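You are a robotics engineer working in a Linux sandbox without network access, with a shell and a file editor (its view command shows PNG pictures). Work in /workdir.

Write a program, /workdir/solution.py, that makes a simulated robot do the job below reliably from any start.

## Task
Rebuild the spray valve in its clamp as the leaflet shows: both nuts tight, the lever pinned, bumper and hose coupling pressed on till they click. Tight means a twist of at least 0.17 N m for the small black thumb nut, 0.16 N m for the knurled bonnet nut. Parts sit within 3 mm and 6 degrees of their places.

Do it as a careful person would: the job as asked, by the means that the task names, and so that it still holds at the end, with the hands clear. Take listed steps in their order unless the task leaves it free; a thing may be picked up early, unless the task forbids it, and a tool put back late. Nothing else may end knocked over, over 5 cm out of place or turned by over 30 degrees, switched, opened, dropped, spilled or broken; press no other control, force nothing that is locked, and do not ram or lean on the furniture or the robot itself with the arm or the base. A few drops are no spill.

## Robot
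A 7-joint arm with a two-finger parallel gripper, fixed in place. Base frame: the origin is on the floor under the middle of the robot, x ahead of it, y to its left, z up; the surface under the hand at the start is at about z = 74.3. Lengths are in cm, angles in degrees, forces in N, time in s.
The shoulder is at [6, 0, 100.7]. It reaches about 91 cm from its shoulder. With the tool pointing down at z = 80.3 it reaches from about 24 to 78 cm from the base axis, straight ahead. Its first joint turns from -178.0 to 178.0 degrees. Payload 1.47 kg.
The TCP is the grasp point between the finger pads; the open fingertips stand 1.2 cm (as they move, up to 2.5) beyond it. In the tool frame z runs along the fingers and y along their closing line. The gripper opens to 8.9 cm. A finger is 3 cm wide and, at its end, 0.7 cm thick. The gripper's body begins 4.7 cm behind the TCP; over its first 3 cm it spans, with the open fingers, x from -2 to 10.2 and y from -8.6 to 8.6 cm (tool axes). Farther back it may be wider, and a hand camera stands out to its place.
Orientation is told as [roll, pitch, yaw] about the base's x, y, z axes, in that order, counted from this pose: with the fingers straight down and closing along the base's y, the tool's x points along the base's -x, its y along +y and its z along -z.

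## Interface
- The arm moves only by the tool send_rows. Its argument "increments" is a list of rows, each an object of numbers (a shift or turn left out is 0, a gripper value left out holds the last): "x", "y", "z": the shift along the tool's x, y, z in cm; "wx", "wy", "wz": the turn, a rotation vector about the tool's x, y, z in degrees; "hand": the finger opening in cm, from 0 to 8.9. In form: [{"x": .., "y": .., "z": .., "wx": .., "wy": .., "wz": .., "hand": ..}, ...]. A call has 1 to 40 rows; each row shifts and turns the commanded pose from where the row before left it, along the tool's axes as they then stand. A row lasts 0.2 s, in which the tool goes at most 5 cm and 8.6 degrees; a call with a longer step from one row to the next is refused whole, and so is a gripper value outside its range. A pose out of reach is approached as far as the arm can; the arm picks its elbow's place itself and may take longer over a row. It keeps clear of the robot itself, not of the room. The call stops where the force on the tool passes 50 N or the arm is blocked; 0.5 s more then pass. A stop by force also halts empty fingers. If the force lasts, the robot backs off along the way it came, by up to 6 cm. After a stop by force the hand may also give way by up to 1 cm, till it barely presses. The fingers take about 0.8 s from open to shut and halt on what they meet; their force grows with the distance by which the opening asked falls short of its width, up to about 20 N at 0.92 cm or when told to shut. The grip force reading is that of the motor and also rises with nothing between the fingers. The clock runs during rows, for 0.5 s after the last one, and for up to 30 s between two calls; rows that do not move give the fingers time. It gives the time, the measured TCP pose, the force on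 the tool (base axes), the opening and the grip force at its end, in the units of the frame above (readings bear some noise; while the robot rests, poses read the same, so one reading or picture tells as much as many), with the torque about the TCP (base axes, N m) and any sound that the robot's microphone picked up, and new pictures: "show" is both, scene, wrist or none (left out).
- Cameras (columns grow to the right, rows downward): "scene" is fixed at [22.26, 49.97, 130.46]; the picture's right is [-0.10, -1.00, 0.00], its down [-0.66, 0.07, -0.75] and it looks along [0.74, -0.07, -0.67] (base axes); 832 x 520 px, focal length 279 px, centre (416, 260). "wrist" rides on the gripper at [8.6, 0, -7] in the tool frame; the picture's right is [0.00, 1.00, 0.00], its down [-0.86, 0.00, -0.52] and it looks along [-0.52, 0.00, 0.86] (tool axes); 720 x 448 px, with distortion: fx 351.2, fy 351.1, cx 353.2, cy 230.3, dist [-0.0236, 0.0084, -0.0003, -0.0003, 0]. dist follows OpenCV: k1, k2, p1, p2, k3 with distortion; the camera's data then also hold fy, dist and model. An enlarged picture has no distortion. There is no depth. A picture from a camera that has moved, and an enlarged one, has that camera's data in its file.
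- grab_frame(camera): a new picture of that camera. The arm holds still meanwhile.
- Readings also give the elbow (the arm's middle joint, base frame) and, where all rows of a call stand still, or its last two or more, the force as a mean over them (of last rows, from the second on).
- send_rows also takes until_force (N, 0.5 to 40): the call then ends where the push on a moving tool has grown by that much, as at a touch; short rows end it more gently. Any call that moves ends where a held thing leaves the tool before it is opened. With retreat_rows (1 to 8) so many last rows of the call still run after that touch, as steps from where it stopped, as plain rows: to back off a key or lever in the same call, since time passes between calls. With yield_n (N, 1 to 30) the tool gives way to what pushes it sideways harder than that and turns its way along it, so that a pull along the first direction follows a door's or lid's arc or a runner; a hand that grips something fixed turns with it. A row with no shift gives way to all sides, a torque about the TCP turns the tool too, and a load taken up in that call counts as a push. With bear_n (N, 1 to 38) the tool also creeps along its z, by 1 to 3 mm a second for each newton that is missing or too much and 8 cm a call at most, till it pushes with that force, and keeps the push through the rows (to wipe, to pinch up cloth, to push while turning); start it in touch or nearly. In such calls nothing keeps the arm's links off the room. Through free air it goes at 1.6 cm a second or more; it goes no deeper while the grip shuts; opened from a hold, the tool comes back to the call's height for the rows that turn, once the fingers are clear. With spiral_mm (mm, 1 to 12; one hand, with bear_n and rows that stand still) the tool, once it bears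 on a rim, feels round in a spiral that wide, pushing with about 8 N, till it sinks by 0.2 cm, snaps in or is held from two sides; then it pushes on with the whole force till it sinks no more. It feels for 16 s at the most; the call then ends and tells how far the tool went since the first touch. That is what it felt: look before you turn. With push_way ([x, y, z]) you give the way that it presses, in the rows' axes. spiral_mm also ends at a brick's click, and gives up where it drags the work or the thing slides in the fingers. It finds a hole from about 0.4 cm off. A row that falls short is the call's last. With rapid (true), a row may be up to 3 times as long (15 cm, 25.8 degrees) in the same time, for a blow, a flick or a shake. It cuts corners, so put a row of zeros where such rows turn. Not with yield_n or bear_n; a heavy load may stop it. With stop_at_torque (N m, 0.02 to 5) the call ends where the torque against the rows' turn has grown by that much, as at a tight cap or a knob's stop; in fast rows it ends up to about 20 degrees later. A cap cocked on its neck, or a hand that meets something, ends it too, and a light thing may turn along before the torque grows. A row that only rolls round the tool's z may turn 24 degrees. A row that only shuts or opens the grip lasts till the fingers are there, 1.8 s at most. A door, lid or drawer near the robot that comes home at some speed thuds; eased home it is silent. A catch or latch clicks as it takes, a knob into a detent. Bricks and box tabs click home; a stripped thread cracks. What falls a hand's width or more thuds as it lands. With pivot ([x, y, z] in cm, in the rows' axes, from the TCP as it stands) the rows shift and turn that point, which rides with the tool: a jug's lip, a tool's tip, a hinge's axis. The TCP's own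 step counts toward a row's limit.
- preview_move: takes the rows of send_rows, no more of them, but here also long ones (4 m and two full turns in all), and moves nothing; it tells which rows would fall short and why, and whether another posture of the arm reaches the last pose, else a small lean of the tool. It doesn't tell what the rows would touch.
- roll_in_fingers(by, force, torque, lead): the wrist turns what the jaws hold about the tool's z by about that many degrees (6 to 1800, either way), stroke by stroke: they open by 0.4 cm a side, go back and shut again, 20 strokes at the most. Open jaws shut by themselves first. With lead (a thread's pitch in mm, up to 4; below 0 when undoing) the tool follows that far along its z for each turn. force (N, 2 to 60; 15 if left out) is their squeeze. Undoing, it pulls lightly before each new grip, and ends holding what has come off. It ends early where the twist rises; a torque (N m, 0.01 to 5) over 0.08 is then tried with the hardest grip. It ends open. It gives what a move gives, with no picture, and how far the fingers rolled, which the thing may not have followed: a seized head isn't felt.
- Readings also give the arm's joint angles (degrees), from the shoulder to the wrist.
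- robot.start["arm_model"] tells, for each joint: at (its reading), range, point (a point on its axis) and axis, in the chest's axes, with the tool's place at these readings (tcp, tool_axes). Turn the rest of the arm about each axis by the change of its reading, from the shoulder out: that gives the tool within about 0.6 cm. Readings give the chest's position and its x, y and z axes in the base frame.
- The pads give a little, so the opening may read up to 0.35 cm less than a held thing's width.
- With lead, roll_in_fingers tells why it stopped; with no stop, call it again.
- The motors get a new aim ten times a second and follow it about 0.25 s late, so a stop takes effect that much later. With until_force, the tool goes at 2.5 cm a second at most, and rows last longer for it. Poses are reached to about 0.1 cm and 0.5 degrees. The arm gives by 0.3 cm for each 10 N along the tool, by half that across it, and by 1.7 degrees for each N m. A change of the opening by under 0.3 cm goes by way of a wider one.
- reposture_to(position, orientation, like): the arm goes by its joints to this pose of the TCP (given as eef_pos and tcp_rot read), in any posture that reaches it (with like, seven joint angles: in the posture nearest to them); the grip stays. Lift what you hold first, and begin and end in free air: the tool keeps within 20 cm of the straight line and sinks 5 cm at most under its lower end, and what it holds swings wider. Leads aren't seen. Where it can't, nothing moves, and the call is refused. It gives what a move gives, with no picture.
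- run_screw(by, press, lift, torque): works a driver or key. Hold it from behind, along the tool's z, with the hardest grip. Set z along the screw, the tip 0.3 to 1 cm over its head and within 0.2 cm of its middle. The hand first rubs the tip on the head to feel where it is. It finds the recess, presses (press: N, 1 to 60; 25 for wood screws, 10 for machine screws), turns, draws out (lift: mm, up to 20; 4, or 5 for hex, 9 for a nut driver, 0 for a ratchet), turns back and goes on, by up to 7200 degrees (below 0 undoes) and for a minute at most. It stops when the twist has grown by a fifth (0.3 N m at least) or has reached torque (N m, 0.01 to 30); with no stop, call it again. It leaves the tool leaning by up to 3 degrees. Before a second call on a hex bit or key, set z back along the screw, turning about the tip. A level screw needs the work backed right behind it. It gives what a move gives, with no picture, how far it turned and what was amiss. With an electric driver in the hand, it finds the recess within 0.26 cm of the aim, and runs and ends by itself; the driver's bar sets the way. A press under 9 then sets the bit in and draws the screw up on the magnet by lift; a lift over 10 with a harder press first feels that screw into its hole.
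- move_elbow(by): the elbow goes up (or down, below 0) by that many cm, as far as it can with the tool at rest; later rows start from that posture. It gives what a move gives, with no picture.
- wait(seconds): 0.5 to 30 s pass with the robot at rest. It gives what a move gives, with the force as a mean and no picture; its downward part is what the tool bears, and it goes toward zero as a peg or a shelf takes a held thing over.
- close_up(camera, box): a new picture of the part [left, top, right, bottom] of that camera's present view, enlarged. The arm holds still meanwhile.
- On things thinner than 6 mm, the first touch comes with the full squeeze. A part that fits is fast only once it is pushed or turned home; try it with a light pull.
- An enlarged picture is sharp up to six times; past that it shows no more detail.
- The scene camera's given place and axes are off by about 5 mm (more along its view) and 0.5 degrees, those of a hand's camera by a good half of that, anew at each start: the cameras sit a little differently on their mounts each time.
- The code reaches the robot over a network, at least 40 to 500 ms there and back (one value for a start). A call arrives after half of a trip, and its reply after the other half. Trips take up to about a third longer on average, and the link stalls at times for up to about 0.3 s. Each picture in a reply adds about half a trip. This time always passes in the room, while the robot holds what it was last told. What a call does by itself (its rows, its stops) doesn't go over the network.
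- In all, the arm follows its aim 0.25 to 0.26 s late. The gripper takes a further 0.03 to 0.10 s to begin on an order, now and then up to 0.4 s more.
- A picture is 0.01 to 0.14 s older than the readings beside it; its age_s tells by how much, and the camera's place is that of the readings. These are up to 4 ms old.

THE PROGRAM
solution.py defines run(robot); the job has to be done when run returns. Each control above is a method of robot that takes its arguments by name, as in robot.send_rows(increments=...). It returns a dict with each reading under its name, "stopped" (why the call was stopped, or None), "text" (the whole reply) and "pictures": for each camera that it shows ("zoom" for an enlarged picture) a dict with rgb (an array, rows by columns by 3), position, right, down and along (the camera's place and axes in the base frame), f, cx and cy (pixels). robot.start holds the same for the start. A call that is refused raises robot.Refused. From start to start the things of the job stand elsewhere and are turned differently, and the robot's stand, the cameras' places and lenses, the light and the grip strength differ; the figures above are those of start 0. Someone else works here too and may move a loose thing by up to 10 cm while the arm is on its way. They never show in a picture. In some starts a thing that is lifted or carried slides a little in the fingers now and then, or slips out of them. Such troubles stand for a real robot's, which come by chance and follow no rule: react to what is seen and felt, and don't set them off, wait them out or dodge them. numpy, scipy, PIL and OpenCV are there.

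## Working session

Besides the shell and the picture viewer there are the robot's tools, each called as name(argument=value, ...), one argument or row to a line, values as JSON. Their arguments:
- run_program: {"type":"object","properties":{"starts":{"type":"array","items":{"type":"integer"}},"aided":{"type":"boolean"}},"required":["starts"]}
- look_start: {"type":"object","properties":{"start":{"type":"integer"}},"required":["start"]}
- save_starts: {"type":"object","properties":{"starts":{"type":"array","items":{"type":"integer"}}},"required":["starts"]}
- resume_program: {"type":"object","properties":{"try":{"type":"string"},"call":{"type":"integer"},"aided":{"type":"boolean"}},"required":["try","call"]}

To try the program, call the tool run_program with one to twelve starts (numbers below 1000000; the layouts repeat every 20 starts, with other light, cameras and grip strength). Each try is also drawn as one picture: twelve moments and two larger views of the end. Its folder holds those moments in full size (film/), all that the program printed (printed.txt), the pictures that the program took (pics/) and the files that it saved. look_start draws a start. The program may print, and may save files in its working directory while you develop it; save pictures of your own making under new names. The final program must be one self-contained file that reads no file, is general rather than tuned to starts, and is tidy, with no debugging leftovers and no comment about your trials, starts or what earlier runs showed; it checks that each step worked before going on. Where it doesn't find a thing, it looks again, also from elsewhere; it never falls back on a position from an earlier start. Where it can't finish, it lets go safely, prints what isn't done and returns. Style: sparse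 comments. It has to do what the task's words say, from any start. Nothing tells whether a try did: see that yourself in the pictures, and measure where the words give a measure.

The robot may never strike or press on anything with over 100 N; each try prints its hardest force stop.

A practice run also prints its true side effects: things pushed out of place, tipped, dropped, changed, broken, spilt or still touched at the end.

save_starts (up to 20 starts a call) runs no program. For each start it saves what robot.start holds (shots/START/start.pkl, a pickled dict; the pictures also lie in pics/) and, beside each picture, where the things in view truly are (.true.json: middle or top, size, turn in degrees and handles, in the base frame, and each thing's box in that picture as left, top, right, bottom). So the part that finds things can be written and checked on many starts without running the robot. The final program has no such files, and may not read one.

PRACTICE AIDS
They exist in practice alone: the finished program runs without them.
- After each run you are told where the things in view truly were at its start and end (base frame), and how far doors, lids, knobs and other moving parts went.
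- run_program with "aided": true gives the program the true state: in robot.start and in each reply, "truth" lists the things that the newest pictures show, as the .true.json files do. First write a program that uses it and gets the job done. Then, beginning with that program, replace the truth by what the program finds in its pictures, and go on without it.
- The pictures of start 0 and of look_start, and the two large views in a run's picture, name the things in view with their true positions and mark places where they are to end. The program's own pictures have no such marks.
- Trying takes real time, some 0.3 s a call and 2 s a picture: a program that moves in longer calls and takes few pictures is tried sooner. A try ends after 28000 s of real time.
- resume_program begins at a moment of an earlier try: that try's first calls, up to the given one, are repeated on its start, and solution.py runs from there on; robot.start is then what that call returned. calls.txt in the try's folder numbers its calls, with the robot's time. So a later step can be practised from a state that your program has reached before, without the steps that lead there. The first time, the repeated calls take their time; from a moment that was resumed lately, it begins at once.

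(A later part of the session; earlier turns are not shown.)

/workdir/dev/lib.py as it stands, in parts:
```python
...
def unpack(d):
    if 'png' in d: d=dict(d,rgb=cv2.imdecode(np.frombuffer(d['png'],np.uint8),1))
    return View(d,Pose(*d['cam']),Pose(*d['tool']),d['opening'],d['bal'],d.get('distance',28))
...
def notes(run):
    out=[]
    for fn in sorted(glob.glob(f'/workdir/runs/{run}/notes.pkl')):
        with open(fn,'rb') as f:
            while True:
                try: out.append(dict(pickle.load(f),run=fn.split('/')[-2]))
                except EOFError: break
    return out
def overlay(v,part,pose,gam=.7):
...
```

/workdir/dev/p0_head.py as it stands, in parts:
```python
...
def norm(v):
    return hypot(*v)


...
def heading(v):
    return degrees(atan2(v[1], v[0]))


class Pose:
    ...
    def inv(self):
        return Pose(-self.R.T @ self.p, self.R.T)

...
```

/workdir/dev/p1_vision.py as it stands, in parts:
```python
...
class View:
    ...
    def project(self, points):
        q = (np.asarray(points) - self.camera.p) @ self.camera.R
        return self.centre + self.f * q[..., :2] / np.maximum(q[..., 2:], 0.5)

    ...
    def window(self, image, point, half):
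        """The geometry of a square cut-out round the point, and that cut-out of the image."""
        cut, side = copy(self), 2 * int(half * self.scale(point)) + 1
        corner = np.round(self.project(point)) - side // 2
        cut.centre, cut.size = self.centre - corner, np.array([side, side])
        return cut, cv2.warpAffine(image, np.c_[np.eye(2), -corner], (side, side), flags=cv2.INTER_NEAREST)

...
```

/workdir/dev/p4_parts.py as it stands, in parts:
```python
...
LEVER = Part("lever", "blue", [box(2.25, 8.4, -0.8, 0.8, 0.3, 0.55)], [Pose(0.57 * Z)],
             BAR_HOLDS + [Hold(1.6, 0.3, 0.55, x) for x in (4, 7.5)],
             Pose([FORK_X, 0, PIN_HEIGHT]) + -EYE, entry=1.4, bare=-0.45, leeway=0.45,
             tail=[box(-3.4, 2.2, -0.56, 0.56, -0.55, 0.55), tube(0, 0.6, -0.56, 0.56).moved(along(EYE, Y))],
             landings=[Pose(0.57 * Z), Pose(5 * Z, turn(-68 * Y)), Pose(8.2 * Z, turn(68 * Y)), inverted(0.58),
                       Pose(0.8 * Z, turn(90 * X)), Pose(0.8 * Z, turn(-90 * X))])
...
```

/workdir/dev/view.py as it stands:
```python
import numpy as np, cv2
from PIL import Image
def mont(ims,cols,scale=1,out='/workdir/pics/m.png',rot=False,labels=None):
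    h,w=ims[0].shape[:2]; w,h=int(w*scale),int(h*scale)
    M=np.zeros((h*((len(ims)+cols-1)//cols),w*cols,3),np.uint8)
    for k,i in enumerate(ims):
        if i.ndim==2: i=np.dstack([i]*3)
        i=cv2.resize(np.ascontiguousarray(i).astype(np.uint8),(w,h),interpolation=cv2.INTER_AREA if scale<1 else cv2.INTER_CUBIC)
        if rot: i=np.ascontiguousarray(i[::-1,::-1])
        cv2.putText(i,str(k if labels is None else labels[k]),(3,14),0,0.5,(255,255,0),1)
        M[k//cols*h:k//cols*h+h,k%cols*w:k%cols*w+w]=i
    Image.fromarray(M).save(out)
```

```bash
cd /workdir/dev; n=$(grep -n "at_seat lever 0.81" ../runs/028_start12/log.txt | cut -d: -f1); sed -n "$((n-26)),$((n-6))p" ../runs/028_start12/log.txt | grep -v close_up | sed -E -e 's/ \[(-?[0-9]+, ){6}-?[0-9]+\]//' -e 's/  */ /g'| cut -c1-170; python3 - <<'E'
import glob
print(glob.glob('/workdir/pics/*')[:60])
E
```

```text
422 1047.2 repo {position: [51.85, 32.82, 92.29], like: [35.64, 40.4, 0.0, 66.2, 0.0, 70.0, 77.72], orientation: [0.38, 0.11, 137.92]} [ 10.89 -12.02 18.03] -177.2 [-0.4 
423 1049.5 send {7} [ 10.78 -12.17 4.69] -177.2 [-0.6 -0. ] F [-0.4 -0.1 0.4] Mz -0.01 w 2.58 0.1 {'mean force': [0.11, 0.25, -0.55]}
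 # pick lever q0.51 L15.0 [ 0.03 0.05 -0.03] [0. 0. 0.] true-fit [ 0.01 0.09 -0.05] {'tilt': 0}
425 1052.2 send {5, until_force: 5} [ 10.97 -12.19 2.76] -177.2 [-0.6 -0. ] F [-0.2 0.2 0.4] Mz -0.01 w 2.58 0.1 
426 1053.9 send {2} [ 10.98 -12.18 2.8 ] -177.2 [-0.6 -0. ] F [-1.2 0.9 0.4] Mz 0.02 w 1.21 28.1 {'mean force': [-0.24, -0.1, 0.4]}
427 1055.4 send {3} [ 11. -12.08 5.78] -177.2 [-0.6 -0. ] F [ 0.4 0.8 -0.9] Mz -0.01 w 1.21 28.0 
428 1062.1 send {29} [ 9.58 -0.06 17.01] -0.4 [0.1 0.1] F [-0.2 -0.1 -0.2] Mz -0.01 w 1.21 27.9 
429 1063.3 send {2} [ 9.43 -0.02 16.99] 0.1 [0.1 0.1] F [ 0.6 0.4 -0.4] Mz -0.02 w 1.21 27.9 
 # measure lever q0.68 L5.7 [-0.09 0.01 -0.02] [0. 0. 0.] true-fit [ 0.06 -0.12 -0.08] {'tilt': 1}
 # measure lever q0.90 L6.2 [ 0.21 -0.02 -0.18] [-0. -0.2 -0. ] true-fit [-0.23 -0.09 0.1 ] {'tilt': 1}
431 1065.7 send {4} [ 9.32 -0.11 12.74] 0.1 [0.1 0.1] F [ 0.1 0.2 -1.3] Mz 0.0 w 1.21 28.4 
432 1067.0 send {2} [ 9.37 0.18 12.85] 0.1 [0.1 0.1] F [-0.8 -0.6 -0.6] Mz -0.02 w 1.21 27.8 
433 1068.3 send {2} [ 9.41 -0. 12.81] 0.1 [0.1 0.1] F [ 0.1 -0.3 -0.9] Mz -0.03 w 1.19 27.1 
434 1071.3 send {11, until_force: 6} [ 9.61 0.07 11.2 ] 0.2 [0.2 0.3] F [ 0.4 -1.4 2.6] Mz 0.05 w 1.19 28.2 
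 # short lever 0.05 side [0.2 0.07] F [ 0.4 -1.4 2.6]
435 1072.9 send {11, until_force: 2.5} [ 9.55 0.06 11.21] 0.1 [0.1 0.2] F [ 0.9 -0.9 2.7] Mz -0.02 w 1.19 28.0 stopped in row 3: the force on the tool changed by as much 
436 1074.3 send {2} [ 9.43 -0.01 11. ] 0.1 [ 0.3 -0.2] F [0.1 0.5 0.7] Mz -0.01 w 2.01 0.1 {'mean force': [0.13, -0.02, 0.49]}
437 1076.0 send {4} [ 9.23 -0.03 14.88] 0.1 [ 0.2 -0.4] F [ 0.5 -0.1 0.3] Mz 0.0 w 2.01 0.0 
438 1077.6 send {2} [ 9.13 -0.05 17.8 ] 0.1 [ 0.2 -0.4] F [ 0.4 -0.3 -0.8] Mz 0.0 w 2.01 0.1 
['/workdir/pics/all_wrist.png', '/workdir/pics/m2.png', '/workdir/pics/bore.png', '/workdir/pics/odd30.png', '/workdir/pics/all_scene.png', '/workdir/pics/m.png']
```

```bash
cd /workdir/dev; export OPENBLAS_NUM_THREADS=1; cat > t17.py <<'E'
from lib import *
ims=[]
for run,idx in (('028_start6',(0,6)),('028_start9',(-1,-5))):
    ns=[n for n in notes(run) if n['tag']=='laid_flat' and n['part']=='lever']
    print(run,[(n['n'],round(n['q'],2),n['truth']['squeeze lever']['tilt']) for n in ns])
    for i in idx:
        if -len(ns)<=i<len(ns):
            n=ns[i]
            for v in n['views']: ims.append(overlay(unpack(v),LEVER,Pose(*n['fit'])))
mont(ims,2,1)
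E
python3 t17.py
```

```text
028_start6 [(366, 0.89, 0), (383, 0.72, 0), (403, 0.96, 0), (420, 0.96, 0), (446, 0.58, 0), (608, 0.43, 1), (631, 0.44, 1), (718, 0.36, 1), (777, 0.55, 1)]
028_start9 [(438, 0.78, 0), (438, 0.68, 0), (449, 0.73, 0), (449, 0.76, 0), (459, 0.81, 0), (459, 0.52, 0), (470, 0.71, 0), (470, 0.8, 0), (498, 0.62, 180), (498, 0.63, 180), (517, 0.3, 180), (517, 0.36, 180), (530, 0.25, 180), (530, 0.23, 180), (543, 0.26, 180), (543, 0.32, 180), (556, 0.25, 180), (556, 0.32, 180), (569, 0.16, 180), (569, 0.34, 180), (582, 0.26, 180), (582, 0.26, 180), (595, 0.25, 180), (595, 0.32, 180)]
```

View /workdir/pics/m.png

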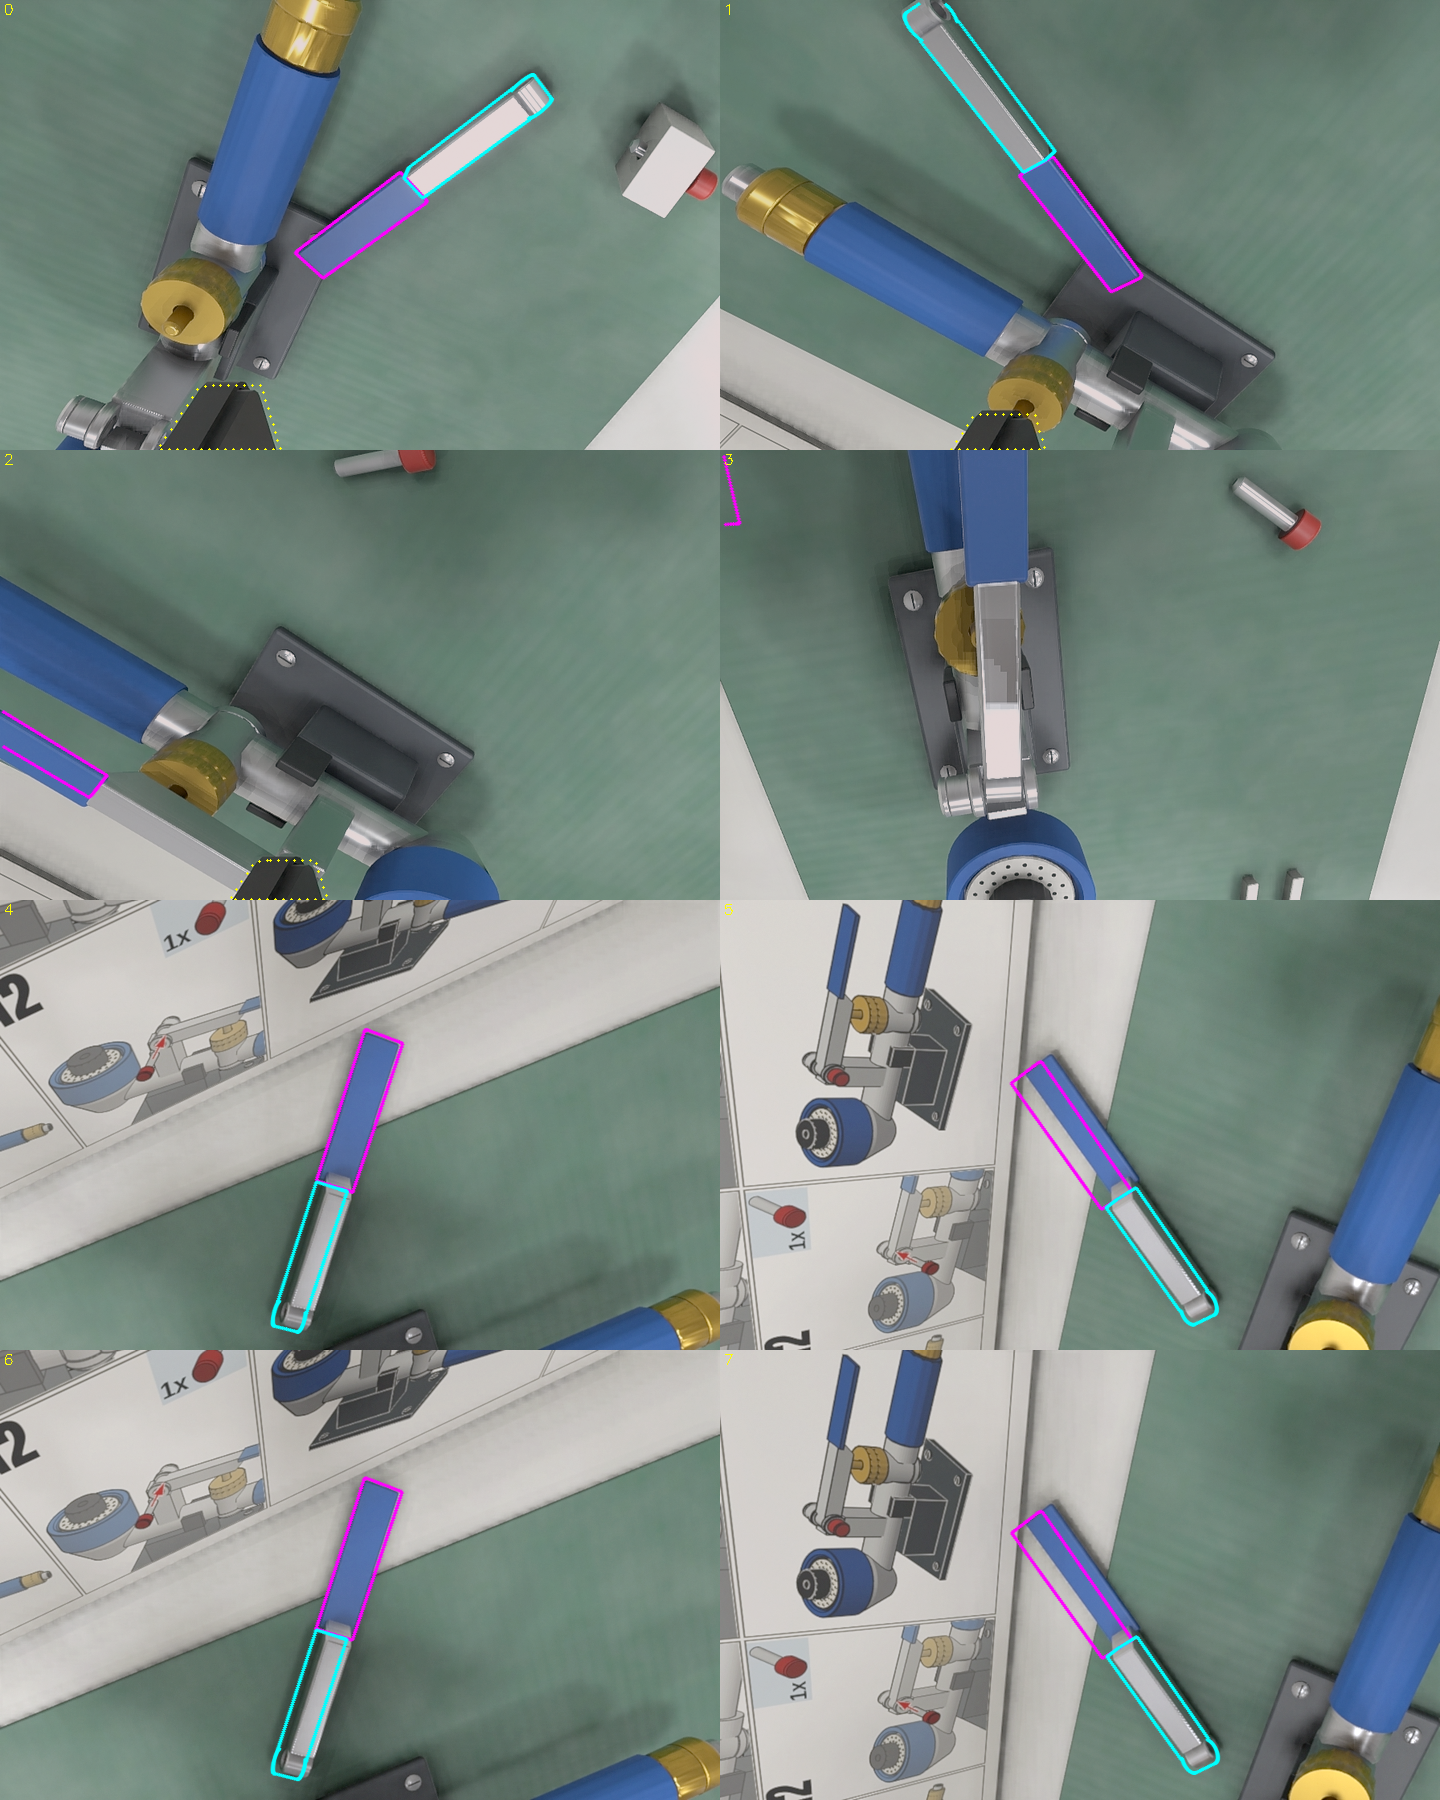

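```bash
cd /workdir/dev; export OPENBLAS_NUM_THREADS=1; cat > t18.py <<'E'
from lib import *
ims=[]
ns=[n for n in notes('02[58]_*') if n['part']=='lever' and n['tag'] in('laid_flat','at_seat','inspect') and n['q']>.5]
seen=set(); L=[]
for n in ns:
    if (n['run'],n['n']) in seen: continue
    seen.add((n['run'],n['n'])); L.append(n)
print([(n['run'][4:],n['tag'],n['n']) for n in L])
for n in L:
    P=Pose(*n['fit'])
    for v in n['views']:
        v=unpack(v); e=P.inv()(v.camera.p)-LEVER.centre
        if abs(e[1])/norm(e)>0.45:
            cut,im=v.window(v.rgb,P([4,0,0]),5.2); im=(255*(im.clip(0,255)/255)**.7).astype(np.uint8)
            a=heading(np.diff(cut.project(P([[0,0,0],[8,0,0]])),axis=0)[0]); s=im.shape[0]
            im=cv2.warpAffine(im,cv2.getRotationMatrix2D((s/2,s/2),a,1),(s,s)); im=cv2.resize(im,(700,700),interpolation=cv2.INTER_CUBIC)[250:450]
            ims.append(im)
mont(ims[:10],2,1)
E
python3 t18.py
```

```text
[('start0', 'laid_flat', 342), ('start1', 'laid_flat', 326), ('start11', 'laid_flat', 425), ('start12', 'laid_flat', 402), ('start12', 'laid_flat', 420), ('start2', 'laid_flat', 346), ('start2', 'laid_flat', 358), ('start3', 'laid_flat', 482), ('start3', 'laid_flat', 494), ('start3', 'laid_flat', 506), ('start3', 'laid_flat', 518), ('start5', 'laid_flat', 311), ('start6', 'laid_flat', 444), ('start8', 'laid_flat', 337), ('start9', 'laid_flat', 338), ('start9', 'laid_flat', 345), ('start9', 'laid_flat', 353), ('start9', 'laid_flat', 360), ('start12', 'laid_flat', 399), ('start12', 'laid_flat', 421), ('start12', 'at_seat', 443), ('start3', 'laid_flat', 373), ('start3', 'at_seat', 400), ('start6', 'laid_flat', 366), ('start6', 'laid_flat', 383), ('start6', 'laid_flat', 403), ('start6', 'laid_flat', 420), ('start6', 'laid_flat', 446), ('start6',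 'at_seat', 470), ('start6', 'laid_flat', 777), ('start9', 'laid_flat', 438), ('start9', 'laid_flat', 449), ('start9', 'laid_flat', 459), ('start9', 'laid_flat', 470), ('start9', 'laid_flat', 498)]
```

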